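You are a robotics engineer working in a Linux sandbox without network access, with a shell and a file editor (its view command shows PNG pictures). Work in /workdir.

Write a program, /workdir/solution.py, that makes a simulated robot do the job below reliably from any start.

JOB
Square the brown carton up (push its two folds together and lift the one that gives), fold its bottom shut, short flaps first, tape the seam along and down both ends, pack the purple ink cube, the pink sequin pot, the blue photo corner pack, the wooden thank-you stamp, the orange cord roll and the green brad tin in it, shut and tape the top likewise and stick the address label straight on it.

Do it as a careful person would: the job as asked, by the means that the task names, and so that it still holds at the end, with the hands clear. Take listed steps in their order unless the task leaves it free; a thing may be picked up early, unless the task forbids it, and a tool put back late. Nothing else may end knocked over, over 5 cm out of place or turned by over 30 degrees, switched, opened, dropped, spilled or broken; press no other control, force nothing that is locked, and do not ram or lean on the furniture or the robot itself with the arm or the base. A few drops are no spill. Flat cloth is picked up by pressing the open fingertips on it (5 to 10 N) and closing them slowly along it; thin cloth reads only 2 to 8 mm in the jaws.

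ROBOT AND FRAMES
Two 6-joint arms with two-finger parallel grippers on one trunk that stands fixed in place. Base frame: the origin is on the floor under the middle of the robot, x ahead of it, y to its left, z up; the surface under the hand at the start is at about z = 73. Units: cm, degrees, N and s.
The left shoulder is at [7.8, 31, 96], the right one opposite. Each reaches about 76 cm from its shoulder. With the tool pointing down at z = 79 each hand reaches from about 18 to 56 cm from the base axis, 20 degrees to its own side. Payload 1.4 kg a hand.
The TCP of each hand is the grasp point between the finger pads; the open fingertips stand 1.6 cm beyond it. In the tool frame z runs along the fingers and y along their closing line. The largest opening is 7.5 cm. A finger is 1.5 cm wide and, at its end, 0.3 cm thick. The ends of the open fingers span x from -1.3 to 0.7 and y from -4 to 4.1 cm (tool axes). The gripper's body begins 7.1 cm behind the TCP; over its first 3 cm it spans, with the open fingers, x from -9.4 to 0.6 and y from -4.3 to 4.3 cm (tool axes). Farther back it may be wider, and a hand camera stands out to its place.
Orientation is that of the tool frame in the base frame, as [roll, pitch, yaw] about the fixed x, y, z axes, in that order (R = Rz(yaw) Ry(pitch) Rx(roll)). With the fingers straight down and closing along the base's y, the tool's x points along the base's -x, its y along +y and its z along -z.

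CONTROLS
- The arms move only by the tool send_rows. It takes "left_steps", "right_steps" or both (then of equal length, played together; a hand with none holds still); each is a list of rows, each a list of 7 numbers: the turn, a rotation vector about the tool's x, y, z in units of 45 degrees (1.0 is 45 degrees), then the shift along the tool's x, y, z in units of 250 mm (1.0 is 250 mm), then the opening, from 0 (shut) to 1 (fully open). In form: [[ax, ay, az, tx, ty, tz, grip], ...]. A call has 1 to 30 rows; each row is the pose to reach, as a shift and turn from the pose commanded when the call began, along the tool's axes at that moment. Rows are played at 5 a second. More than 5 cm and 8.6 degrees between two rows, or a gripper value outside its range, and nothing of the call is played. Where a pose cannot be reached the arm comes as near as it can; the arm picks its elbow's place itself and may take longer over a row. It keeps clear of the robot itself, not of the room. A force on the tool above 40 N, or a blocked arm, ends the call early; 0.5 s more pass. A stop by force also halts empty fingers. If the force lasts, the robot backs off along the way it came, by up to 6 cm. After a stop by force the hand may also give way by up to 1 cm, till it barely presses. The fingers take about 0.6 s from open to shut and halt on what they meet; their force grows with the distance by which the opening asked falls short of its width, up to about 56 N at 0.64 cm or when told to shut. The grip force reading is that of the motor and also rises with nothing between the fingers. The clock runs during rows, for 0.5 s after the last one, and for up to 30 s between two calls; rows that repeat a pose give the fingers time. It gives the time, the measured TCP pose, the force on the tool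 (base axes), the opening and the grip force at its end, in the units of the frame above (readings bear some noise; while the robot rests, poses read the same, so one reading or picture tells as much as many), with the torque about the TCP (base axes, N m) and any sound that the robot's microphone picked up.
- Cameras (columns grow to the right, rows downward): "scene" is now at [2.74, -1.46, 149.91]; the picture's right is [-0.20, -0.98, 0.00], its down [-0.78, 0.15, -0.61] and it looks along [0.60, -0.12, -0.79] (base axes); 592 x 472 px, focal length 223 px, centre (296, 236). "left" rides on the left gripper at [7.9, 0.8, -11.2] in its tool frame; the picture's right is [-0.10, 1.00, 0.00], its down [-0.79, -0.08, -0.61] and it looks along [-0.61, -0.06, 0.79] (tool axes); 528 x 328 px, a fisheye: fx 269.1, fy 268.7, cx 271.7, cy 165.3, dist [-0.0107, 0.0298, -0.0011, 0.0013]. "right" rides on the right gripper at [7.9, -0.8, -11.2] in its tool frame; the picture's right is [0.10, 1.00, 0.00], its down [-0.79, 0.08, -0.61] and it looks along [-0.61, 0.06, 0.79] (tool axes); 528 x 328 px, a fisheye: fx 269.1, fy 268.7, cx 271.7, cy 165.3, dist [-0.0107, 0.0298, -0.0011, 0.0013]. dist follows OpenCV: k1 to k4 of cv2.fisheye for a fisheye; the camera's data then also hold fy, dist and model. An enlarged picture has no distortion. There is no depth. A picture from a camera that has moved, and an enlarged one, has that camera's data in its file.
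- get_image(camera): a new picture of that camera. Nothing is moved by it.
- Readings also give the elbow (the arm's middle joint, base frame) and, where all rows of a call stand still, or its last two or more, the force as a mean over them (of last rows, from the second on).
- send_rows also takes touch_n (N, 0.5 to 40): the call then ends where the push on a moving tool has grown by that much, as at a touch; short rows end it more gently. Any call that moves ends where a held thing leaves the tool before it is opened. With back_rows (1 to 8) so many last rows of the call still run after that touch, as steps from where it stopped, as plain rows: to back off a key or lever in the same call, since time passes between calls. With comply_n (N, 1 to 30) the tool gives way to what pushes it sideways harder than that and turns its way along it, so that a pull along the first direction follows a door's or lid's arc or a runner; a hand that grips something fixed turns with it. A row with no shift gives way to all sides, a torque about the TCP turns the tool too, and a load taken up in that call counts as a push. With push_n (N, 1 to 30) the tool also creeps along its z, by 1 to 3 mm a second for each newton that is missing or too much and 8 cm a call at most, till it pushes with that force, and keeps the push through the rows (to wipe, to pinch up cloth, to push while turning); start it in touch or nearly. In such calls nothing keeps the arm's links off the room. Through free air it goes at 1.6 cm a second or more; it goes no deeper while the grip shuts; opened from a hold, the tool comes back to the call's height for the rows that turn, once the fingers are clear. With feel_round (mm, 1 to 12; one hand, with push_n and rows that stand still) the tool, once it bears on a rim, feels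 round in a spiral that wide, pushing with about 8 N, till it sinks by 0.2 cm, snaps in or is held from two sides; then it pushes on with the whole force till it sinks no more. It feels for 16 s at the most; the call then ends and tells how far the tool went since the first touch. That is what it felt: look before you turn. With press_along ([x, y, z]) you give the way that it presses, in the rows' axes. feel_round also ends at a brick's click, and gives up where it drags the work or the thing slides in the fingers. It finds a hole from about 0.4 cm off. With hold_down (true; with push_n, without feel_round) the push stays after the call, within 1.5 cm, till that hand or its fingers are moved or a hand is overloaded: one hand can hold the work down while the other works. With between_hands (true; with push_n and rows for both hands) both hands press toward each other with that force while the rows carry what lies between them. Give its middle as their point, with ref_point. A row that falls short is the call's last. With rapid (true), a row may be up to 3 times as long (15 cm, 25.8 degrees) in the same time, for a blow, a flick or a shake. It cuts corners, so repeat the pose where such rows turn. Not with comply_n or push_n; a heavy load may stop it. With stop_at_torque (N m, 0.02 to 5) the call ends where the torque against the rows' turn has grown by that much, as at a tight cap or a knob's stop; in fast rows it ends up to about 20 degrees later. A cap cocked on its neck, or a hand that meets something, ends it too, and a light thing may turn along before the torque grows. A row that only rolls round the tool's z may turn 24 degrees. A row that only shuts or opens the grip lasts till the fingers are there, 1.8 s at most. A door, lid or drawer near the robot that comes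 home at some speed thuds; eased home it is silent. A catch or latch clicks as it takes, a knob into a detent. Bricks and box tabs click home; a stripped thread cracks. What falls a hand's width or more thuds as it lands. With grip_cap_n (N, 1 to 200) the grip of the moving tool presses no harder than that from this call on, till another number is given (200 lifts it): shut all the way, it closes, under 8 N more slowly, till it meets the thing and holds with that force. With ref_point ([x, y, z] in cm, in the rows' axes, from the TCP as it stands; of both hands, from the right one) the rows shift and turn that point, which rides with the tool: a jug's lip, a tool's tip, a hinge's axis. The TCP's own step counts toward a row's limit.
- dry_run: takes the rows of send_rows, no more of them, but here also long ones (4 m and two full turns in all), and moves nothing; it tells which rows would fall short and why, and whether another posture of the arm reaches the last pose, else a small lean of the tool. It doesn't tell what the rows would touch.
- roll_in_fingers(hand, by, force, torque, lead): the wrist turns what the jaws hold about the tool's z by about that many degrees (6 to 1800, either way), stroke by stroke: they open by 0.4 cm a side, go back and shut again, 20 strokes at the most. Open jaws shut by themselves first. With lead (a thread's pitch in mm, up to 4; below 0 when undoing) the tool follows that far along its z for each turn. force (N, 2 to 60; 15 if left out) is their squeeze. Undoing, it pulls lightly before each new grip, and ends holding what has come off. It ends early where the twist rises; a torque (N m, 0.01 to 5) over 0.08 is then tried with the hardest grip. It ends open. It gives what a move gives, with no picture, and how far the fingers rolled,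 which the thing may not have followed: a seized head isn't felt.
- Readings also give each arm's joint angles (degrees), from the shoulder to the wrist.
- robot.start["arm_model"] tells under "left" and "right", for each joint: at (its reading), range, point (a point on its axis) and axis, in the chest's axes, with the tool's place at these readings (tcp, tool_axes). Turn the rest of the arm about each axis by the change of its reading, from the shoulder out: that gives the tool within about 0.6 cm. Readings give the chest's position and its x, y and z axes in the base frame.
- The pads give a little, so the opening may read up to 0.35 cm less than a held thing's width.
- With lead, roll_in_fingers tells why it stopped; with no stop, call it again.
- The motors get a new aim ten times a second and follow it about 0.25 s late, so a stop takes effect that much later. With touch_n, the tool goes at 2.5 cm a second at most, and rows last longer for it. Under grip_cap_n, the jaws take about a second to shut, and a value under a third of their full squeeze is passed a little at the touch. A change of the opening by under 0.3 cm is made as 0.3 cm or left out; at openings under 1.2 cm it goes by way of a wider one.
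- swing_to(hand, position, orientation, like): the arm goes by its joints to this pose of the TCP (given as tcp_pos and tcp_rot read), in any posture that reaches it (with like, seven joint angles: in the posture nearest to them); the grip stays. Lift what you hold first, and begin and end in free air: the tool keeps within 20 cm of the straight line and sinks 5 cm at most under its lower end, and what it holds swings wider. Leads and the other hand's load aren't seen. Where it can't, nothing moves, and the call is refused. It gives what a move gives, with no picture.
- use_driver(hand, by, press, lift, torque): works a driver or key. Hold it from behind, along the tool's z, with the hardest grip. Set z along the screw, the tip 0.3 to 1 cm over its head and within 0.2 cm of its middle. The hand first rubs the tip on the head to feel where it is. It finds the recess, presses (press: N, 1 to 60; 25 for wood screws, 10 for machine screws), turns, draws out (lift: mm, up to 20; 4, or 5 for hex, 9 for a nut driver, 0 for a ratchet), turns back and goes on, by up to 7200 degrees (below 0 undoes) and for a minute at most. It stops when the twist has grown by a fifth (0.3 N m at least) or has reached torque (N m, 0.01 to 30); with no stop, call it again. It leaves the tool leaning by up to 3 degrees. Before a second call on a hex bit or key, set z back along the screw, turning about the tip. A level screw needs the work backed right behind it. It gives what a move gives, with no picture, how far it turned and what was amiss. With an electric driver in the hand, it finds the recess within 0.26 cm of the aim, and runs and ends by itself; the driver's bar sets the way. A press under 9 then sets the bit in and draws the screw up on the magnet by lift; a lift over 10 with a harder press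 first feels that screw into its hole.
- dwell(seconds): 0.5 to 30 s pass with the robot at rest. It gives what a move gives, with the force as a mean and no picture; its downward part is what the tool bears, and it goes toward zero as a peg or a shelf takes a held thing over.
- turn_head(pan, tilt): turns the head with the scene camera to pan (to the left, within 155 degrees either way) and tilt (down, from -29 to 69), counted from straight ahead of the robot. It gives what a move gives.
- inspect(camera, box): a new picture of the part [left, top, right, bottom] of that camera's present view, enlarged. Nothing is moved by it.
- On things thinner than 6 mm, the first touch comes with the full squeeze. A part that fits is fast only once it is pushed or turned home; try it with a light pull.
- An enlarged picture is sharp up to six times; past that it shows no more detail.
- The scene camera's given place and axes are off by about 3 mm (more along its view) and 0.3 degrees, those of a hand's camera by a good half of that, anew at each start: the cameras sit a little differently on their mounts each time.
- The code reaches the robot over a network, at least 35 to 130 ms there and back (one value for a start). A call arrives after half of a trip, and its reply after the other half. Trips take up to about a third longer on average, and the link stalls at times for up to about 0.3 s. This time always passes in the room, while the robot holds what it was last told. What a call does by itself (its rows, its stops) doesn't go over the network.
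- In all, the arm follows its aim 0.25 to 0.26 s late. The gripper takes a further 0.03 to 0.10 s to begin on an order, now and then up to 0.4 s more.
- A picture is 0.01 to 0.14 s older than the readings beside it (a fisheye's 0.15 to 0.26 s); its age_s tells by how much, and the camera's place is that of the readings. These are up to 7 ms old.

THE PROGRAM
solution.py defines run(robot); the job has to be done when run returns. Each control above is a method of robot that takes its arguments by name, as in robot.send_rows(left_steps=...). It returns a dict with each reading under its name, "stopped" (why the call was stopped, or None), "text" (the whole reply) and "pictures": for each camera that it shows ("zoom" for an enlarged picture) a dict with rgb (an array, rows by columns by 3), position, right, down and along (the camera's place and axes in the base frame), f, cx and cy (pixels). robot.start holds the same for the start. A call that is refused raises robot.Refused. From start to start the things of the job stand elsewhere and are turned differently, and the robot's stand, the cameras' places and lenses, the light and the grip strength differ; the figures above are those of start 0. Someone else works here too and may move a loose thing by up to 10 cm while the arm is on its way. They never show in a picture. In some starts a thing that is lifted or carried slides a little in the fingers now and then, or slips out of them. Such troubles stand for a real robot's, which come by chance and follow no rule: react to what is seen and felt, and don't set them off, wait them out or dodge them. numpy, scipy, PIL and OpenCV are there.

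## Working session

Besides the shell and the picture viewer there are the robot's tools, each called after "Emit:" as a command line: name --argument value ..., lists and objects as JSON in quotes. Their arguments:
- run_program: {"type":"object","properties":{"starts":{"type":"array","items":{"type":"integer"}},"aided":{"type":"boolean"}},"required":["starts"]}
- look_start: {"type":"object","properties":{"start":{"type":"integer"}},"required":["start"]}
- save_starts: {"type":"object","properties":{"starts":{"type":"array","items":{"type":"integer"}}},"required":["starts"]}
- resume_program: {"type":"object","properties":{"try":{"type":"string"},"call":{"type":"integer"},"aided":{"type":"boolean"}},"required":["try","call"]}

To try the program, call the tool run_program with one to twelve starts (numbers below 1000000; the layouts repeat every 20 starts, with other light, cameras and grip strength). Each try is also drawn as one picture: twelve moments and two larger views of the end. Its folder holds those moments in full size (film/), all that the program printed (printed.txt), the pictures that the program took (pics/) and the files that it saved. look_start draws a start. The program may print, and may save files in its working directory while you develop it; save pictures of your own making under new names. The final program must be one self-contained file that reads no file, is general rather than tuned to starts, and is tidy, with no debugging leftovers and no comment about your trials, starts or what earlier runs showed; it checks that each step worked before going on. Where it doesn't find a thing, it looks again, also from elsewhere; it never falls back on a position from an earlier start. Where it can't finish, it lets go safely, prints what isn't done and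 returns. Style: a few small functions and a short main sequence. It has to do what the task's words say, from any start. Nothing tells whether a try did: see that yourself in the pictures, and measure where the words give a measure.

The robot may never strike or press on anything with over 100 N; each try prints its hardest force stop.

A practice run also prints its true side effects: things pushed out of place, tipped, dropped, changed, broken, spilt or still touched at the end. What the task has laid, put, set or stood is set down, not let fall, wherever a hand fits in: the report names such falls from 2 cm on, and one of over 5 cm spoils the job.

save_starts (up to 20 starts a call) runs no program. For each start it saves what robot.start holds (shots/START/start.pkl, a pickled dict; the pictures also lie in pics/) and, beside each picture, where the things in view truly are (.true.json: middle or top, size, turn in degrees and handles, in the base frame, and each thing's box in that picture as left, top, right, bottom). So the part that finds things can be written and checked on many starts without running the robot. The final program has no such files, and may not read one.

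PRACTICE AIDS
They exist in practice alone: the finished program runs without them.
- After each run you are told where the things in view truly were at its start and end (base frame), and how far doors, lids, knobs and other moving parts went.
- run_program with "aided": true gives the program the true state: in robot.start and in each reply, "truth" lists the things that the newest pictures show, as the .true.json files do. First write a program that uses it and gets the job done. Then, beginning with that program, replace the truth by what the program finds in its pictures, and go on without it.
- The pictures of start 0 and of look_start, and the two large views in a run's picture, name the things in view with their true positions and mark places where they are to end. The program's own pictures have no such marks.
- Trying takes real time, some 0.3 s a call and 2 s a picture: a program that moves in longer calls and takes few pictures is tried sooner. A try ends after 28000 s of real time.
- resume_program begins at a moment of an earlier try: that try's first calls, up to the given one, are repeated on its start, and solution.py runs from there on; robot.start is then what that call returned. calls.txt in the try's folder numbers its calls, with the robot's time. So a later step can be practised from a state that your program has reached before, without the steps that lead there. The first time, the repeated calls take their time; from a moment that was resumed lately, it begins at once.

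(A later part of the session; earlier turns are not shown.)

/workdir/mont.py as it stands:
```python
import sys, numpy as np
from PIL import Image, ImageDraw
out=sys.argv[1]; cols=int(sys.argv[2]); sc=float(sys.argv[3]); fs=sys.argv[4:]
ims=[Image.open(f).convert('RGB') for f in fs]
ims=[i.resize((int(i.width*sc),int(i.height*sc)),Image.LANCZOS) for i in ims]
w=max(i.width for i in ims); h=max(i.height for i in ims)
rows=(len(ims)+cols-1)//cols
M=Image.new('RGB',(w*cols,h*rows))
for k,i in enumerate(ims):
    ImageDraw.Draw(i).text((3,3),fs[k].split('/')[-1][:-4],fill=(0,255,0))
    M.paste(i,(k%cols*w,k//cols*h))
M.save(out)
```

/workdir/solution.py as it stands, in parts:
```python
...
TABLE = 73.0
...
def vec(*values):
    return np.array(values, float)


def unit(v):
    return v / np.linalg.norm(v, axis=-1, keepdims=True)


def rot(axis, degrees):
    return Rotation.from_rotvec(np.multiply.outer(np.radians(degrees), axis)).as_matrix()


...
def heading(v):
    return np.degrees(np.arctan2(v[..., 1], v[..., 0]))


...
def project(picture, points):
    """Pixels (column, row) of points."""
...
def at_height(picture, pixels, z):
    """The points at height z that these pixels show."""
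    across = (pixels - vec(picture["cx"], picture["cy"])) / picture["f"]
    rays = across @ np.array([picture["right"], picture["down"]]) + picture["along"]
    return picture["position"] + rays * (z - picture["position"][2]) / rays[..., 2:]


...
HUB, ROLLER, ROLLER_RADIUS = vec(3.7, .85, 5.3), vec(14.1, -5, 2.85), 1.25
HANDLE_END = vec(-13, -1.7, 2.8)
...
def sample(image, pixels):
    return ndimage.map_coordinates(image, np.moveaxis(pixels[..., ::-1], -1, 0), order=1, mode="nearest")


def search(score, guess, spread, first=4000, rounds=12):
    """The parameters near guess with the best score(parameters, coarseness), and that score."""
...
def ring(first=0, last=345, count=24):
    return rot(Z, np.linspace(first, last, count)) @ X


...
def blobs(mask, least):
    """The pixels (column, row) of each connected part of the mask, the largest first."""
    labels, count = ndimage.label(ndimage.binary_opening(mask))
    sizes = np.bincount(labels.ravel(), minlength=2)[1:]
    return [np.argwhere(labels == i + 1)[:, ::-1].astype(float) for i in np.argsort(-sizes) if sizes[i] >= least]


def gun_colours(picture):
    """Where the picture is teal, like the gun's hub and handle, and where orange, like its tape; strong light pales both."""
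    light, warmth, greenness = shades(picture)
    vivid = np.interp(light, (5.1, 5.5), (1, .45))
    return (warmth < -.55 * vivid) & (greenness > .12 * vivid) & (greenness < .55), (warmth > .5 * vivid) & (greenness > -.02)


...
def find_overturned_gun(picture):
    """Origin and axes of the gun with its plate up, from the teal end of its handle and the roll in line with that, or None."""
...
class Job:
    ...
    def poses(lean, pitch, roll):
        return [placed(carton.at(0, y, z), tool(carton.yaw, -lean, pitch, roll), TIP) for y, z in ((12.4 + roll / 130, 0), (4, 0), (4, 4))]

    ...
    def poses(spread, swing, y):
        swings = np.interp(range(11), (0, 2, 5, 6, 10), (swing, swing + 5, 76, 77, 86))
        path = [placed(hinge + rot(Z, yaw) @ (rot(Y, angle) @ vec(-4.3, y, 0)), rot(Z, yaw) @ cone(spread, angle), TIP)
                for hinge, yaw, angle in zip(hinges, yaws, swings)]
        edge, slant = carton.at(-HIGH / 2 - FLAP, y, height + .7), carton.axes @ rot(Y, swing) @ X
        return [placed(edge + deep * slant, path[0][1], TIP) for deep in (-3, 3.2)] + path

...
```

```bash
cd /workdir; for d in runs/112_start*; do echo "== $d"; grep -h "\] inside\|SETBACK\|tape seen\|SOUND.*thud\|aside" $d/log.txt | cut -c1-200; done; grep -n "orange cord\|set \|left it\|took" runs/112_start81/log.txt | cut -c1-220 | tail -24
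```

```text
== runs/112_start68
[357] tape seen [8.4 8.4 8.3 8.4 8.4 8.3 8.2 8.1 8.3 8.1 8.2 8.4 8.2 8.2 8.3 8.1 8.2 8.2 8.1 8.4 8.2 1.5 1.3 1.5]
[409] aside 35.0 0.0 -180 0.0
[475] aside 35.0 0.0 -150 0.0
[509] aside 35.0 0.0 -105 0.0
[552] aside 35.0 0.0 -45 0.0
[581] inside [ 9.2  7.1 13.5 16.3 11.4  8.7]
[764] tape seen [8.4 8.  8.  8.3 8.3 8.4 8.2 8.4 8.1 7.9 8.  7.9 8.  8.2 8.2 8.2 8.1 8.  8.  8.  8.1 3.  3.3 3.5]
== runs/112_start70
[358] tape seen [7.9 7.9 7.8 7.9 7.8 7.9 7.8 7.8 7.8 7.7 7.8 7.8 7.8 7.8 7.8 7.7 7.7 7.8 7.7 7.6 7.6 7.3 7.3 7.1]
[408] aside 36.0 -4.0 135 0.0
[474] aside 36.0 -4.0 135 0.0
[506] aside 36.0 -4.0 120 0.0
[551] inside [ 7.6  7.9 10.7 13.8 10.8  6.3]
[736] tape seen [7.9 7.8 7.9 7.8 7.9 7.7 7.8 7.7 7.7 7.6 7.8 7.6 7.8 7.7 7.7 7.6 7.6 7.6 7.6 7.5 7.6 6.9 6.8 6.6]
== runs/112_start81
[355] tape seen [8.1 8.  8.  8.2 8.  8.1 8.2 8.  8.2 8.  8.4 8.4 8.4 8.4 8.6 8.4 8.5 8.3 8.4 8.5 8.4 4.3 4.5 4.5]
[406] aside 31.0 8.0 -60 0.0
[437] aside 31.0 8.0 -120 0.0
[489] aside 31.0 8.0 -180 0.0
[519] aside 31.0 8.0 -180 0.0
[558] aside 31.0 8.0 -180 0.0
[586] inside [ 9.3  9.1 12.4 22.3 12.4  8.2]
[699] SETBACK the tape gun was stopped or lost
[823] tape seen [8.  8.  8.  8.  8.6 8.1 8.2 8.4 8.1 8.2 8.3 8.3 8.2 8.5 8.4 8.5 8.2 8.4 8.4 8.5 8.6 5.2 5.2 5.1]
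== runs/112_start82
[348] tape seen [7.9 7.9 7.8 7.8 7.8 7.9 7.9 7.9 7.9 7.9 7.9 7.9 8.  7.9 8.  8.  8.  8.1 8.1 8.1 8.2 3.6 3.6 3.7]
[417] aside 38.3 3.0 -180 0.0
[450] aside 38.3 3.0 -45 0.0
[496] aside 38.3 3.0 -75 0.0
[525] aside 38.3 3.0 -105 0.0
[555] inside [ 9.   8.7 10.5 20.6 12.6  8. ]
[741] tape seen [7.8 7.8 7.7 7.8 7.9 7.8 7.9 7.8 7.9 7.8 7.9 8.  7.9 8.  7.9 7.9 8.1 8.  7.9 8.  8.1 4.2 4.3 4.4]
== runs/112_start83
[340] tape seen [8.  8.  7.9 7.9 8.2 8.  8.1 7.9 8.3 8.2 8.  8.6 8.2 8.2 8.5 8.4 8.2 8.6 8.2 8.4 9.1 6.3 6.3 6.4]
[423] aside 33.8 -8.0 150 10.6
[504] inside [ 8.6  9.9 10.9 19.3 15.5  8.7]
[688] tape seen [8.1 7.8 8.  8.  8.3 8.2 7.9 8.2 8.  8.4 8.1 8.1 8.1 8.4 8.2 8.4 8.3 8.5 8.3 8.2 8.6 4.9 4.9 4.9]
== runs/112_start85
[357] tape seen [8.8 8.3 8.7 8.6 8.7 8.4 8.5 8.4 8.4 8.6 8.5 8.6 8.7 8.4 8.7 8.8 8.9 8.7 8.5 8.5 8.6 4.2 4.3 4.3]
[407] aside 30.8 -2.0 -180 0.0
[456] aside 30.8 -2.0 -180 0.0
[505] aside 30.8 -2.0 -105 0.0
[536] aside 30.8 -2.0 -180 0.0
[579] inside [10.1  8.2 12.7 14.4 11.7  8.2]
[760] tape seen [8.6 8.3 8.3 8.5 8.6 8.5 8.6 8.7 8.6 8.6 8.2 8.5 8.3 8.4 8.5 8.3 8.7 8.5 8.5 8.6 8.7 5.2 5.4 5.5]
== runs/112_start86
[358] tape seen [7.6 7.6 7.7 7.6 7.6 7.6 7.7 7.5 7.4 7.7 7.6 7.7 8.1 7.9 8.  7.9 7.9 7.6 7.9 7.9 8.  6.5 6.5 6.8]
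[408] aside 28.0 1.0 60 0.0
[475] aside 28.0 1.0 -180 0.0
[537] inside [ 9.7  8.1 12.6 14.4 12.1  8.1]
[720] tape seen [7.6 7.8 7.7 8.  7.8 7.6 7.7 7.7 7.7 7.7 7.2 7.5 7.5 7.6 7.8 7.9 7.8 8.  7.9 7.7 8.2 7.1 7.1 7. ]
== runs/112_start88
[358] tape seen [8.  7.9 8.  7.9 7.9 7.8 7.9 7.9 7.7 7.8 7.8 7.8 7.7 7.8 7.6 7.8 7.7 7.8 7.7 7.6 7.6 7.2 7.1 7. ]
[408] aside 36.6 1.0 -60 0.0
[474] aside 36.6 1.0 -60 0.0
[506] aside 36.6 1.0 -120 0.0
[553] inside [ 8.2  8.  11.  15.3 11.1  6.2]
[738] tape seen [8.1 7.9 7.9 7.8 8.2 7.8 8.  7.9 7.9 7.8 7.7 7.7 7.6 7.7 7.6 7.9 7.5 7.6 7.6 7.3 7.7 7.  6.8 6.8]
== runs/112_start90
[353] tape seen [7.8 7.6 7.5 7.7 7.6 7.9 7.8 7.7 7.8 7.9 8.  8.1 7.6 7.7 7.5 8.  7.8 7.7 7.8 7.9 8.  5.3 5.4 5.5]
[402] aside 35.6 -4.0 135 0.0
[468] aside 35.6 -4.0 135 0.0
[500] aside 35.6 -4.0 150 0.0
[548] inside [10.6  8.9 14.  12.8 12.4  7.9]
[736] tape seen [7.7 7.8 7.8 7.6 7.8 7.9 8.  8.  7.8 7.8 7.8 7.7 7.8 7.7 7.8 7.6 7.8 7.6 7.6 7.8 7.9 6.3 6.3 6.4]
== runs/112_start96
[362] tape seen [7.7 8.1 7.4 7.8 7.9 7.6 7.5 7.6 7.4 7.6 7.8 7.9 7.8 7.8 8.1 7.8 8.  8.  8.1 8.3 8.2 7.3 7.2 7.1]
[444] aside 28.0 3.0 -30 0.0
[474] aside 28.0 3.0 -30 0.0
[503] aside 28.0 3.0 -180 0.0
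[532] aside 28.0 3.0 -180 0.0
[560] inside [ 8.4  8.5 11.2 16.2 11.2  8.3]
[742] tape seen [7.9 7.9 7.8 7.8 8.  8.1 8.1 7.6 7.9 7.8 7.7 7.6 8.  7.8 8.1 7.6 8.  7.9 8.  8.3 8.1 7.3 7.4 7.2]
== runs/112_start97
[336] tape seen [8.6 9.  8.6 8.9 8.9 8.5 8.5 8.8 8.8 8.8 8.8 8.7 8.8 8.6 9.1 8.9 8.9 9.  8.6 9.  8.8 3.8 4.2 4.4]
[502] SETBACK the wooden stamp is not packed
[574] SETBACK the wooden stamp is not packed
== runs/112_start99
[284] SOUND heard: thud
[287] SETBACK the tape gun was stopped or lost
311:[470] took 3.3 [33.3, 15.8, 79.3] yaw -102.0 tilt 0 z [77.9, 80.6]
313:[474] set [ 0.1  0.3 -0.7] [ 0.1 -0.7  0.4] [40.8, -21.7, 75.6] yaw 100.0 tilt 28 z [73.3, 77.9] C[49.9, -23.6, 78.3] -83.0 90 b90 f90
314:[477] left it [40.9, -20.9, 75.0] yaw 98.0 tilt 0 z [73.7, 76.3]
324:[489] took 3.4 [36.6, 26.6, 79.5] yaw -95.0 tilt 0 z [78.2, 80.8]
327:[492] set [ 0.1 -0.2  0.1] [ 0.3  0.3 -0.1] [30.8, 7.5, 74.3] yaw 91.0 tilt 0 z [73.0, 75.6] C[50.0, -23.6, 78.2] -83.0 90 b90
328:[495] left it [30.8, 7.5, 74.3] yaw 91.0 tilt 0 z [73.0, 75.6]
335:[505] took 3.4 [31.1, 7.6, 78.9] yaw 91.0 tilt 0 z [77.6, 80.2]
337:[507] set [-0.2 -0.1 -0.7] [ 1.5  0.1 -0.9] [46.2, -27.7, 75.6] yaw 93.0 tilt 23 z [73.3, 77.8] C[50.0, -23.6, 78.2] -83.0 90 f90 b90
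338:[510] left it [46.6, -27.9, 75.0] yaw 96.0 tilt 0 z [73.7, 76.3]
340:[513] orange cord roll [  40.    20.8 -116.8    0.3] 34.1 [  42.1   22.2 -117.     0.3] 86.1 [41.6, 22.3, 74.9] yaw -100.0 tilt 0 z [73.4, 76.4]
344:[519] took 3.9 [41.7, 22.2, 79.8] yaw -100.0 tilt 0 z [78.3, 81.3]
347:[521] set [ 0.   0.  -0.5] [-0.6  0.1  0.5] [31.4, 8.0, 74.5] yaw -163.0 tilt 0 z [73.0, 76.1] C[50.0, -23.6, 78.2] -83.0 90 b90
348:[524] left it [31.4, 8.0, 74.5] yaw -163.0 tilt 0 z [73.0, 76.0]
349:[526] orange cord roll [31.7  7.9 30.2  0.3] 90.9 [ 31.7   7.9 -90.    0.3] 90.8 [31.4, 8.0, 74.5] yaw -163.0 tilt 0 z [73.0, 76.0]
355:[534] took 3.9 [31.3, 7.9, 79.1] yaw -168.0 tilt 3 z [77.4, 80.7]
357:[536] set [0.1 0.1 1. ] [ 1.7  1.  -1.2] [45.9, -23.7, 77.5] yaw 153.0 tilt 20 z [75.1, 79.9] C[50.0, -23.7, 78.2] -83.0 90 f90 b90
358:[539] left it [46.1, -23.7, 74.9] yaw 154.0 tilt 0 z [73.4, 76.4]
367:[549] took 6.8 [40.5, 14.8, 74.5] yaw -95.0 tilt 0 z [73.4, 75.6]
372:[558] took 4.1 [40.3, 14.9, 79.4] yaw -95.0 tilt 0 z [78.3, 80.5]
375:[560] set [ 0.1 -0.1  0.1] [ 0.7 -0.1 -0.5] [31.5, 8.0, 74.1] yaw 4.0 tilt 0 z [73.0, 75.2] C[50.0, -23.7, 78.2] -83.0 90 b90
376:[563] left it [31.5, 8.0, 74.1] yaw 4.0 tilt 0 z [73.0, 75.2]
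383:[574] took 4.1 [31.4, 7.8, 78.6] yaw 4.0 tilt 0 z [77.5, 79.8]
385:[577] set [ 0.  -0.1 -0.8] [-0.5  0.3 -0.1] [41.1, -25.9, 74.6] yaw 145.0 tilt 4 z [73.3, 75.9] C[50.0, -23.7, 78.3] -83.0 90 b90 f90
386:[580] left it [41.1, -25.9, 74.5] yaw 145.0 tilt 0 z [73.4, 75.6]
```

```bash
cd /workdir; ls runs/112_start99/pics | tail -24; ls runs/111_start70/pics | tail -8;  ls runs/112_start81/pics | sed -n 1,400p | tr '\n' ' ' | tail -c 900; grep -n "SETBACK" -B8 -A25 runs/112_start81/log.txt | cut -c1-200; cat /tmp/f7.py; grep -n "def true_gun" -A12 aid.py
```

```text
351_zoom.json
351_zoom.png
363_zoom.json
363_zoom.png
364_zoom.json
364_zoom.png
365_zoom.json
365_zoom.png
377_zoom.json
377_zoom.png
378_zoom.json
378_zoom.png
379_zoom.json
379_zoom.png
380_zoom.json
380_zoom.png
381_zoom.json
381_zoom.png
382_zoom.json
382_zoom.png
383_zoom.json
383_zoom.png
384_zoom.json
384_zoom.png
336_zoom.json
336_zoom.png
337_zoom.json
337_zoom.png
338_zoom.json
338_zoom.png
339_zoom.json
339_zoom.png
zoom.png 598_zoom.json 598_zoom.png 604_zoom.json 604_zoom.png 606_zoom.json 606_zoom.png 618_zoom.json 618_zoom.png 619_zoom.json 619_zoom.png 623_zoom.json 623_zoom.png 639_zoom.json 639_zoom.png 642_zoom.json 642_zoom.png 645_zoom.json 645_zoom.png 653_zoom.json 653_zoom.png 686_zoom.json 686_zoom.png 690_zoom.json 690_zoom.png 719_zoom.json 719_zoom.png 720_zoom.json 720_zoom.png 722_zoom.json 722_zoom.png 729_zoom.json 729_zoom.png 733_zoom.json 733_zoom.png 762_zoom.json 762_zoom.png 778_zoom.json 778_zoom.png 779_zoom.json 779_zoom.png 780_zoom.json 780_zoom.png 787_zoom.json 787_zoom.png 812_zoom.json 812_zoom.png 881_zoom.json 881_zoom.png 882_zoom.json 882_zoom.png 883_zoom.json 883_zoom.png 884_zoom.json 884_zoom.png 885_zoom.json 885_zoom.png 895_zoom.json 895_zoom.png 913_zoom.json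 913_zoom.png 914_zoom.json 914_zoom.png 915_zoom.json 915_zoom.png 928_zoom.json 928_zoom.png 464-[688] 90 [ 0.   6.1 -0.3] [-2.7  3.8 22. ] 3.9 C[48.1, -14.8, 78.2] -54.0 90 f90 b90 f90
465-[689] press 12 [ 0.   6.1 -0.3] [-2.8  2.9 21.7] C[48.1, -14.8, 78.2] -54.0 90 f90 b90 f90
466-[689] ==== gun wall 2182 cpu 74
467-[693] gun 2.2 [ 0.8 -2.9  2. ] [35.1, -63.9, 75.9] yaw 26.0 tilt 0 z [73.0, 78.8] [ 35.1 -63.8  73. ] 26.5
468-[695] ==== tape wall 2205 cpu 74
469-[695] TIGHT way right 0.9 23
470-[696] STOPPED stopped in row 18 (right hand): the held thing left the tool; the commanded pose is now the measured one
471-[697] TIGHT way right 0.9 23
472:[699] SETBACK the tape gun was stopped or lost
473-[704] easiest right (0, (-30, 180), -10) margin 5.0 gap 4.1
474-[704] TIGHT way right 0.8 23
475-[710] gun 2.2 [-2.2  2.1  3.6] [52.8, -61.2, 76.2] yaw 132.0 tilt 9 z [72.4, 80.0] [ 52.6 -61.   73. ] 132.0
476-[711] REACH right 3 4 [ 57.4 -63.8  83.4] [-36.  79.  13.  57.  86.  18.]
477-[712] REACH right 0 35 [ 57.4 -63.8  83.4] [-36.  79.  13.  57.  86.  18.]
478-[721]  C[48.0, -14.8, 78.2] yaw-54 tilt90 btf=53 rtf=89 w 87.5
479-[721] carton (4, 280) [ 42.4 -19.8] 36.4 skew 2.4 fit [85. 85.] moved [-0.1  0.1  0.1] err [ 0.6 -0.5  0.4]
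480-[722] ==== hold_and_tape wall 2299 cpu 76
481-[722] easiest left (5.5, 34) margin 47.0 gap 11.9
482-[728]  C[48.0, -14.8, 78.2] yaw-54 tilt90 ltf=90 ftf=53 btf=53 rtf=89 lbf=90 w 87.5
483-[728] carton (4, 280) [ 42.4 -19.8] 36.4 skew 2.6 fit [66.] moved [ 0. -0. -0.] err [ 0.6 -0.5  0.4]
484-[728] confirm 66.4 66.2
485-[730] 45 [-0.   5.6  4.2] [-1.4  3.2 -0.2] 7.2 C[48.0, -14.8, 78.2] -54.0 90 f53 b53
486-[732] 55 [0.  5.9 3.1] [ 0.3 -1.   1.9] 5.8 C[48.1, -14.7, 78.2] -54.0 90 f60 b60
487-[734] 63 [0.1 6.  2.3] [-0.4 -0.4  4.7] 5.0 C[48.1, -14.7, 78.2] -54.0 90 f69 b68
488-[736] 72 [0.1 6.2 1. ] [-0.5 -0.1  6.4] 4.3 C[48.0, -14.7, 78.2] -54.0 90 f80 b80
489-[738] 81 [-0.1  6.2  0.1] [ 1. -1. 11.] 4.0 C[48.0, -14.7, 78.2] -54.0 90 f90 b90
490-[740] 90 [-0.1  6.3 -0.3] [-2.   3.5 20.9] 3.7 C[48.0, -14.7, 78.2] -54.0 90 f90 b90
491-[741] press 12 [-0.1  6.3 -0.3] [-2.4  2.9 21.2] C[48.0, -14.7, 78.2] -54.0 90 f90 b90
492-[741] ==== gun wall 2335 cpu 77
493-[747] gun 2.2 [ 0.1 -3.4  3.3] [35.3, -64.2, 75.9] yaw 25.0 tilt 0 z [73.0, 78.8] [ 35.2 -64.   73. ] 25.5
494-[749] ==== tape wall 2370 cpu 77
495-[749] TIGHT way right 0.9 23
496-[752] -15 2 err [-0.  -0.1  0.3] true [  0.1 -15.    2.2] F [-1.  2.  0.] C[48.1, -14.7, 78.2] -54.0 90 f9
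497-[753] pose [-1.   0.6  0.3 -0.4 -0.5  1. ] 79.0
import pickle,sys,glob,json
sys.path.insert(0,'/workdir')
from solution import *
def load(fn):
    j=json.load(open(fn[:-4]+'.json')); d={k:(np.array(v,float) if isinstance(v,list) else v) for k,v in j.items()}
    d['rgb']=cv2.imread(fn)[...,::-1]; return d
for run in sys.argv[1:]:
  for fn in sorted(glob.glob(f'/workdir/runs/{run}/pics/*zoom.png'),key=lambda x:int(x.split('/')[-1].split('_')[0]))[-4:]:
    p=load(fn); g=find_gun(p); o=find_overturned_gun(p)
    print(fn[14:],g and (g[0],heading(g[1]@X)),o and (o[0],heading(o[1]@X)))
50:def true_gun(t,guess):
51-    c,h=vec(*t['centre']),vec(*t['handles'][0])
52-    def res(v):
53-        R=Rotation.from_rotvec(v).as_matrix()@guess
54-        return np.r_[(R@vec(-9.2,-1.7,0)-(h-c))*10,wrap(heading(R@X)-t['yaw'])*np.linalg.norm(R[:2,0])*2,np.degrees(np.arccos(R[2,2]))-t['tilt'],v*3]
55-    R=Rotation.from_rotvec(optimize.least_squares(res,np.zeros(3)).x).as_matrix()@guess
56-    return c-R@vec(0,0,2.9),R
57-STAGE=['']
58-def stage(name): STAGE[0]=name; note(f'==== {name} wall {time.time()-T0:.0f} cpu {time.process_time():.0f}')
```

```bash
cd /workdir; python3 mont.py /tmp/a.png 4 0.75 runs/112_start99/pics/{333,334,335,349,350,351,363,364,365,377,378,379}_zoom.png 2>&1 | tail -1; ls runs/112_start99/pics | grep png | tail -22 | tr '\n' ' '; grep -l "the held thing left" runs/1*/log.txt | wc -l; for f in runs/1[01]*/log.txt; do grep -H -A1 "held thing left" $f | grep -q "TIGHT\|thud\|SETBACK" && { echo $f; grep -B2 "held thing left" $f | cut -c1-130 | head -8; }; done | head -90
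```

```text
FileNotFoundError: [Errno 2] No such file or directory: 'runs/112_start99/pics/333_zoom.png'
286_zoom.png 287_zoom.png 289_zoom.png 297_zoom.png 303_zoom.png 334_zoom.png 335_zoom.png 336_zoom.png 349_zoom.png 350_zoom.png 351_zoom.png 363_zoom.png 364_zoom.png 365_zoom.png 377_zoom.png 378_zoom.png 379_zoom.png 380_zoom.png 381_zoom.png 382_zoom.png 383_zoom.png 384_zoom.png 33
runs/101_start1/log.txt
[86] easiest right (18,) margin 33.0 gap 5.1
[92] gun 2.2 [-2.3  2.3  1.9] [46.5, -50.6, 75.9] yaw 2.0 tilt 0 z [73.0, 78.8] [ 45.9 -50.8  73. ] 2.0
[95] STOPPED stopped in row 4 (right hand): the held thing left the tool; the commanded pose is now the measured one
--
[265] ==== tape wall 1305 cpu 19
[266] SOUND heard: thud
[266] STOPPED stopped in row 16 (right hand): the held thing left the tool; the commanded pose is now the measured one
runs/101_start5/log.txt
[300] ==== tape wall 1472 cpu 20
[301] SOUND heard: thud
[301] STOPPED stopped in row 13 (right hand): the held thing left the tool; the commanded pose is now the measured one
runs/103_start0/log.txt
[381] ==== tape wall 1606 cpu 31
[381] SETBACK the right hand does not reach there
[382] STOPPED stopped in row 1 (right hand): the held thing left the tool; the commanded pose is now the measured one
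runs/103_start5/log.txt
[515] ==== gun wall 2173 cpu 40
[518] gun 2.2 [-1.2  1.5 -0.3] [34.3, -64.5, 75.9] yaw 27.0 tilt 0 z [73.0, 78.8] [ 34.4 -64.   73. ] 27.0
[520] STOPPED stopped in row 3 (right hand): the held thing left the tool; the commanded pose is now the measured one
runs/105_start20/log.txt
[205]  C[41.7, -11.4, 85.5] yaw-27 tilt89 lbf=12 fbf=-10 bbf=-3 rbf=4 w 26.3
[205] SETBACK the short flaps do not fold
[206] STOPPED stopped in row 7 (right hand): the held thing left the tool; the commanded pose is now the measured one
[208] STOPPED stopped in row 7 (right hand): the held thing left the tool; the commanded pose is now the measured one
runs/107_start40/log.txt
[158] ==== stand_up wall 415 cpu 13
[158] easiest left (40, 20, 5) margin 24.0 gap 4.0
[162] STOPPED stopped in row 3 (left hand): the held thing left the tool; the commanded pose is now the measured one
--
[511] easiest left (2.6, 30, 0, 0) margin 33.0 gap 1.5
[513] hover [ 44.7  17.9 -63.5   0.7] 80.9 [44.5, 17.7, 74.5] yaw 112.0 tilt 0 z [73.4, 75.6]
[518] STOPPED stopped in row 4 (left hand): the held thing left the tool; the commanded pose is now the measured one
--
runs/109_start44/log.txt
[645] ==== tape wall 1941 cpu 61
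[645] TIGHT way right 0.9 23
[646] STOPPED stopped in row 24 (right hand): the held thing left the tool; the commanded pose is now the measured one
runs/111_start67/log.txt
[271] ==== gun wall 858 cpu 27
[274] gun 2.2 [ 0.2 -1.5  1.1] [34.4, -63.9, 75.9] yaw 27.0 tilt 0 z [73.0, 78.8] [ 35.3 -64.   73. ] 27.0
[276] STOPPED stopped in row 3 (right hand): the held thing left the tool; the commanded pose is now the measured one
--
[458] easiest left (2.6, -150, 0, 0) margin 18.0 gap 2.0
[460] hover [40.2 11.3 35.8  1.6] 55.6 [39.0, 10.7, 74.8] yaw 92.0 tilt 0 z [73.4, 76.2]
[463] STOPPED stopped in row 4 (left hand): the held thing left the tool; the commanded pose is now the measured one
--
runs/111_start70/log.txt
[281] ==== tape wall 957 cpu 28
[281] TIGHT way right 0.9 23
[282] STOPPED stopped in row 27 (right hand): the held thing left the tool; the commanded pose is now the measured one
runs/112_start81/log.txt
[176] ==== stand_up wall 495 cpu 17
[176] easiest left (40, 28, 0) margin 20.0 gap 1.9
[180] STOPPED stopped in row 4 (left hand): the held thing left the tool; the commanded pose is now the measured one
--
[695] ==== tape wall 2205 cpu 74
[695] TIGHT way right 0.9 23
[696] STOPPED stopped in row 18 (right hand): the held thing left the tool; the commanded pose is now the measured one
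runs/112_start99/log.txt
[283] TIGHT way right 0.9 23
[284] SOUND heard: thud
[284] STOPPED stopped in row 28 (right hand): the held thing left the tool; the commanded pose is now the measured one
--
[299] end 2.2 [55.6, -58.8, 75.8] yaw 120.0 tilt 174 z [71.9, 79.8]
[300] lift 2.2 [ 3.7 -2.1 -2.4] [49.1, -55.3, 81.5] yaw 115.0 tilt 154 z [72.0, 91.0]
[301] STOPPED stopped in row 15 (right hand): the held thing left the tool; the commanded pose is now the measured one
```

```bash
cd /workdir; python3 mont.py /tmp/a.png 3 1 runs/112_start99/pics/{334,349,363,377,378}_zoom.png runs/111_start70/pics/336_zoom.png 2>&1 | tail -1; ls runs | tail -60 | tr '\n' ' '
```

```text
(no output)
```

View /tmp/a.png

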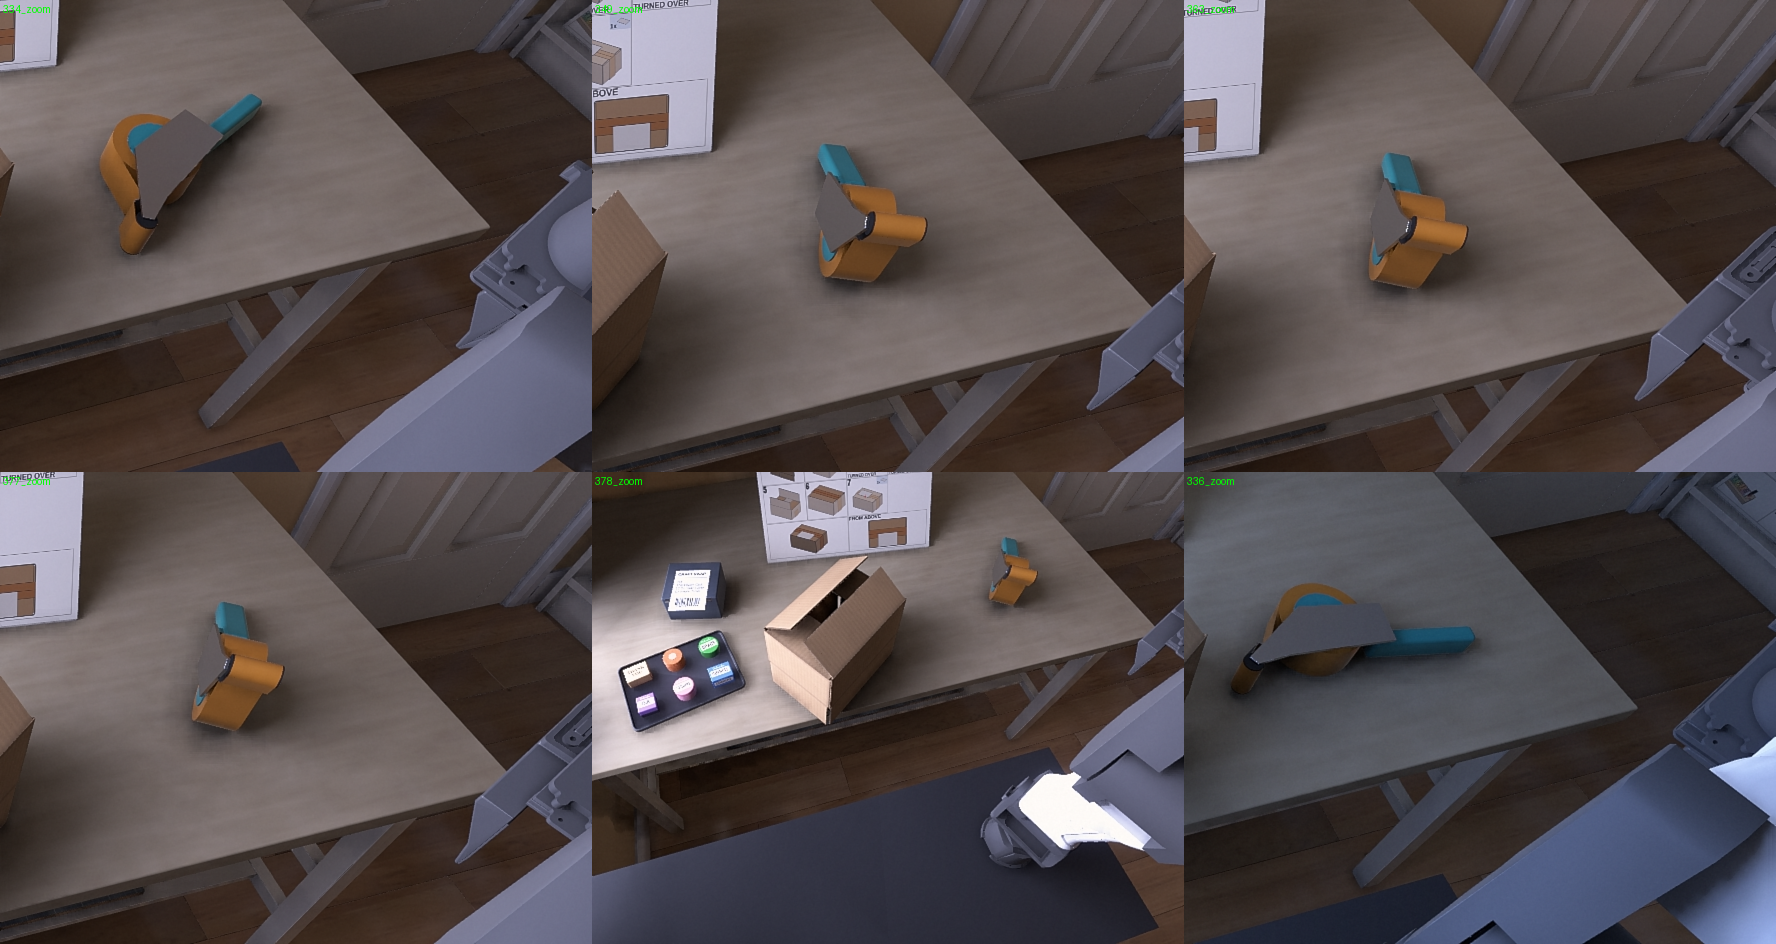

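```bash
cd /workdir; cat > /tmp/g1.py <<'E'
import pickle,sys,glob,json,time
sys.path.insert(0,'/workdir')
from solution import *
def load(fn):
    j=json.load(open(fn[:-4]+'.json')); d={k:(np.array(v,float) if isinstance(v,list) else v) for k,v in j.items()}
    d['rgb']=cv2.imread(fn)[...,::-1]; return d

FALLEN = ((rot(X, 180), 5.6), (rot(Y, -19) @ rot(X, -90), 4.8), (rot(Y, -6.5) @ rot(X, 90), 4.6))
def find_fallen_gun(picture):
    teal, orange = gun_colours(picture)
    handle = np.array([(x, -1.7, z, 1.2) for x in range(-14, -2, 2) for z in (2.3, 3.5)])
    tape = [(*HUB[:2] + 4.2 * way[:2], z, 1.2) for way in ring(0, 337.5, 16) for z in (1.4, 2.9, 4.3)]
    tape = np.array(tape + [(*p, z, 1.2) for p in np.linspace((8, 2), ROLLER[:2], 5) for z in (1.4, 2.9, 4.3)])
    hub = np.array([(*HUB[:2] + 2 * way[:2], z, 1.6) for way in ring(0, 300, 6) for z in (1.6,4.1)])
    found=[]
    for part in blobs(teal, 60)[:3]:
        middle = at_height(picture, part.mean(0), TABLE + 3)
        rays=[]
        for mask in (teal, orange):
            points = at_height(picture, np.concatenate(blobs(mask, 30) or [part]), TABLE + 3)
            points = points[np.linalg.norm(points - middle, axis=1) < 28]
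            rays.append(unit(points[::len(points) // 50 + 1] - picture["position"]))
        for lying, height in FALLEN:
            def pose(poses):
                return np.column_stack([poses[:, :2], np.full(len(poses), TABLE + height)]), rot(Z, poses[:, 2]) @ lying
            def score(poses, coarseness):
                origins, axes = pose(poses); total = 0
                for mask, seen, balls_ in zip((teal, orange), rays, (np.r_[handle, hub], tape)):
                    points = origins[:, None] + balls_[:, :3] @ axes.transpose(0, 2, 1)
                    sights = points - picture["position"]
                    off = np.sqrt(np.maximum((sights ** 2).sum(-1, keepdims=True) - (sights @ seen.T) ** 2, 0)).min(1)
                    total = total + np.exp(-np.maximum(off - 1.2, 0) / (3 * coarseness)).mean(1) + sample(mask * 1., project(picture, points)).mean(1) / 2
                return total / 3
            best, fit = search(score, vec(*middle[:2], 0), (14, 14, 180), 3000)
            found.append((fit, *[x[0] for x in pose(best[None])]))
    return found
if __name__=='__main__':
  fs=[f'112_start99/pics/{n}_zoom.png' for n in (334,335,349,350,363,377,378)]+[f'111_start70/pics/{n}_zoom.png' for n in (336,337)]+sys.argv[1:]
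  ims=[]
  for fn in fs:
    p=load('/workdir/runs/'+fn); t=time.time(); F=find_fallen_gun(p); o=find_overturned_gun(p)
    print(fn,np.round([f[0] for f in F],2),round(time.time()-t,1),'old end',o and (o[0]+o[1]@HANDLE_END).round(1))
    if not F: continue
    fit,origin,axes=max(F,key=lambda f:f[0]); print('    ',(origin+axes@vec(0,0,2.9)).round(1),round(heading(axes@X)),'end',(origin+axes@HANDLE_END).round(1))
    im=p['rgb'][...,::-1].copy(); teal,orange=gun_colours(p); im[orange]=(0,160,255); im[teal]=(255,255,0)
    for pts in (HUB+5.4*ring(),HUB-4.9*Z+5.4*ring(),np.linspace((-15.3,-1.7,2.9),(-2,-1.7,2.9),8),ROLLER+np.linspace(-2.4,2.4,5)[:,None]*Z):
        for q in project(p,origin+pts@axes.T): cv2.circle(im,tuple(int(v) for v in q),2,(0,0,255),-1)
    ims.append(im)
  ims+=[ims[0]*0]*(-len(ims)%4)
  cv2.imwrite('/tmp/a.png',cv2.resize(np.vstack([np.hstack(ims[i:i+4]) for i in range(0,len(ims),4)]),None,fx=.75,fy=.75))
E
ls runs/109_start44/pics | grep png | tail -5; python3 /tmp/g1.py $(cd runs; ls 109_start44/pics/*zoom.png | sort -t/ -k3 -n | tail -2); grep "gun\|end \|laid" runs/109_start44/log.txt | tail -3 | cut -c1-200
```

```text
711_zoom.png
712_zoom.png
713_zoom.png
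714_zoom.png
715_zoom.png
112_start99/pics/334_zoom.png [0.82 0.69 0.66 0.81 0.68 0.65] 1.7 old end [ 59.1 -70.8  75.8]
     [ 55.8 -59.5  75.7] 113 end [ 59.4 -72.1  75.8]
112_start99/pics/335_zoom.png [0.82 0.69 0.64 0.76 0.64 0.6 ] 1.5 old end [ 59.  -70.6  75.8]
     [ 56.  -59.   75.7] 114 end [ 59.8 -71.6  75.8]
112_start99/pics/349_zoom.png [0.79 0.87 0.79 0.71 0.8  0.71] 1.6 old end [ 66.8 -65.5  75.8]
     [ 57.1 -61.7  77.8] 160 end [ 69.2 -66.1  75.2]
112_start99/pics/350_zoom.png [0.78 0.88 0.8 ] 0.7 old end [ 66.7 -65.5  75.8]
     [ 57.1 -62.   77.8] 161 end [ 69.2 -66.1  75.2]
112_start99/pics/363_zoom.png [0.8  0.89 0.82] 0.7 old end [ 65.2 -67.2  75.8]
     [ 56.  -62.5  77.8] 155 end [ 67.7 -67.9  75.2]
112_start99/pics/377_zoom.png [0.79 0.9  0.83] 0.7 old end None
     [ 59.  -65.5  77.8] 149 end [ 70.  -72.   75.2]
112_start99/pics/378_zoom.png [0.8  0.89 0.84] 0.7 old end None
     [ 58.7 -65.3  77.8] 149 end [ 69.8 -71.8  75.2]
111_start70/pics/336_zoom.png [0.79 0.65 0.7  0.79 0.65 0.7 ] 1.5 old end [ 44.3 -67.6  75.8]
     [ 48.2 -55.5  75.7] 80 end [ 44.2 -68.   75.8]
111_start70/pics/337_zoom.png [0.78 0.65 0.67 0.78 0.65 0.67] 1.2 old end [ 44.3 -67.5  75.8]
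     [ 48.2 -55.4  75.7] 79 end [ 44.1 -67.9  75.8]
109_start44/pics/714_zoom.png [0.85 0.69 0.66 0.85 0.69 0.66] 1.3 old end [ 54.4 -79.6  75.8]
     [ 45.6 -71.6  75.7] 148 end [ 55.7 -79.9  75.8]
109_start44/pics/715_zoom.png [0.85 0.67 0.64 0.85 0.66 0.64] 1.2 old end [ 54.3 -79.5  75.8]
     [ 45.6 -71.7  75.7] 147 end [ 55.6 -80.1  75.8]
[640] ==== gun wall 1914 cpu 61
[643] gun 2.2 [-0.9  0.3 -0.3] [38.5, -63.4, 75.9] yaw 23.0 tilt 0 z [73.0, 78.8] [ 38.3 -64.1  73. ] 24.0
[649] SETBACK the tape gun was stopped or lost
```

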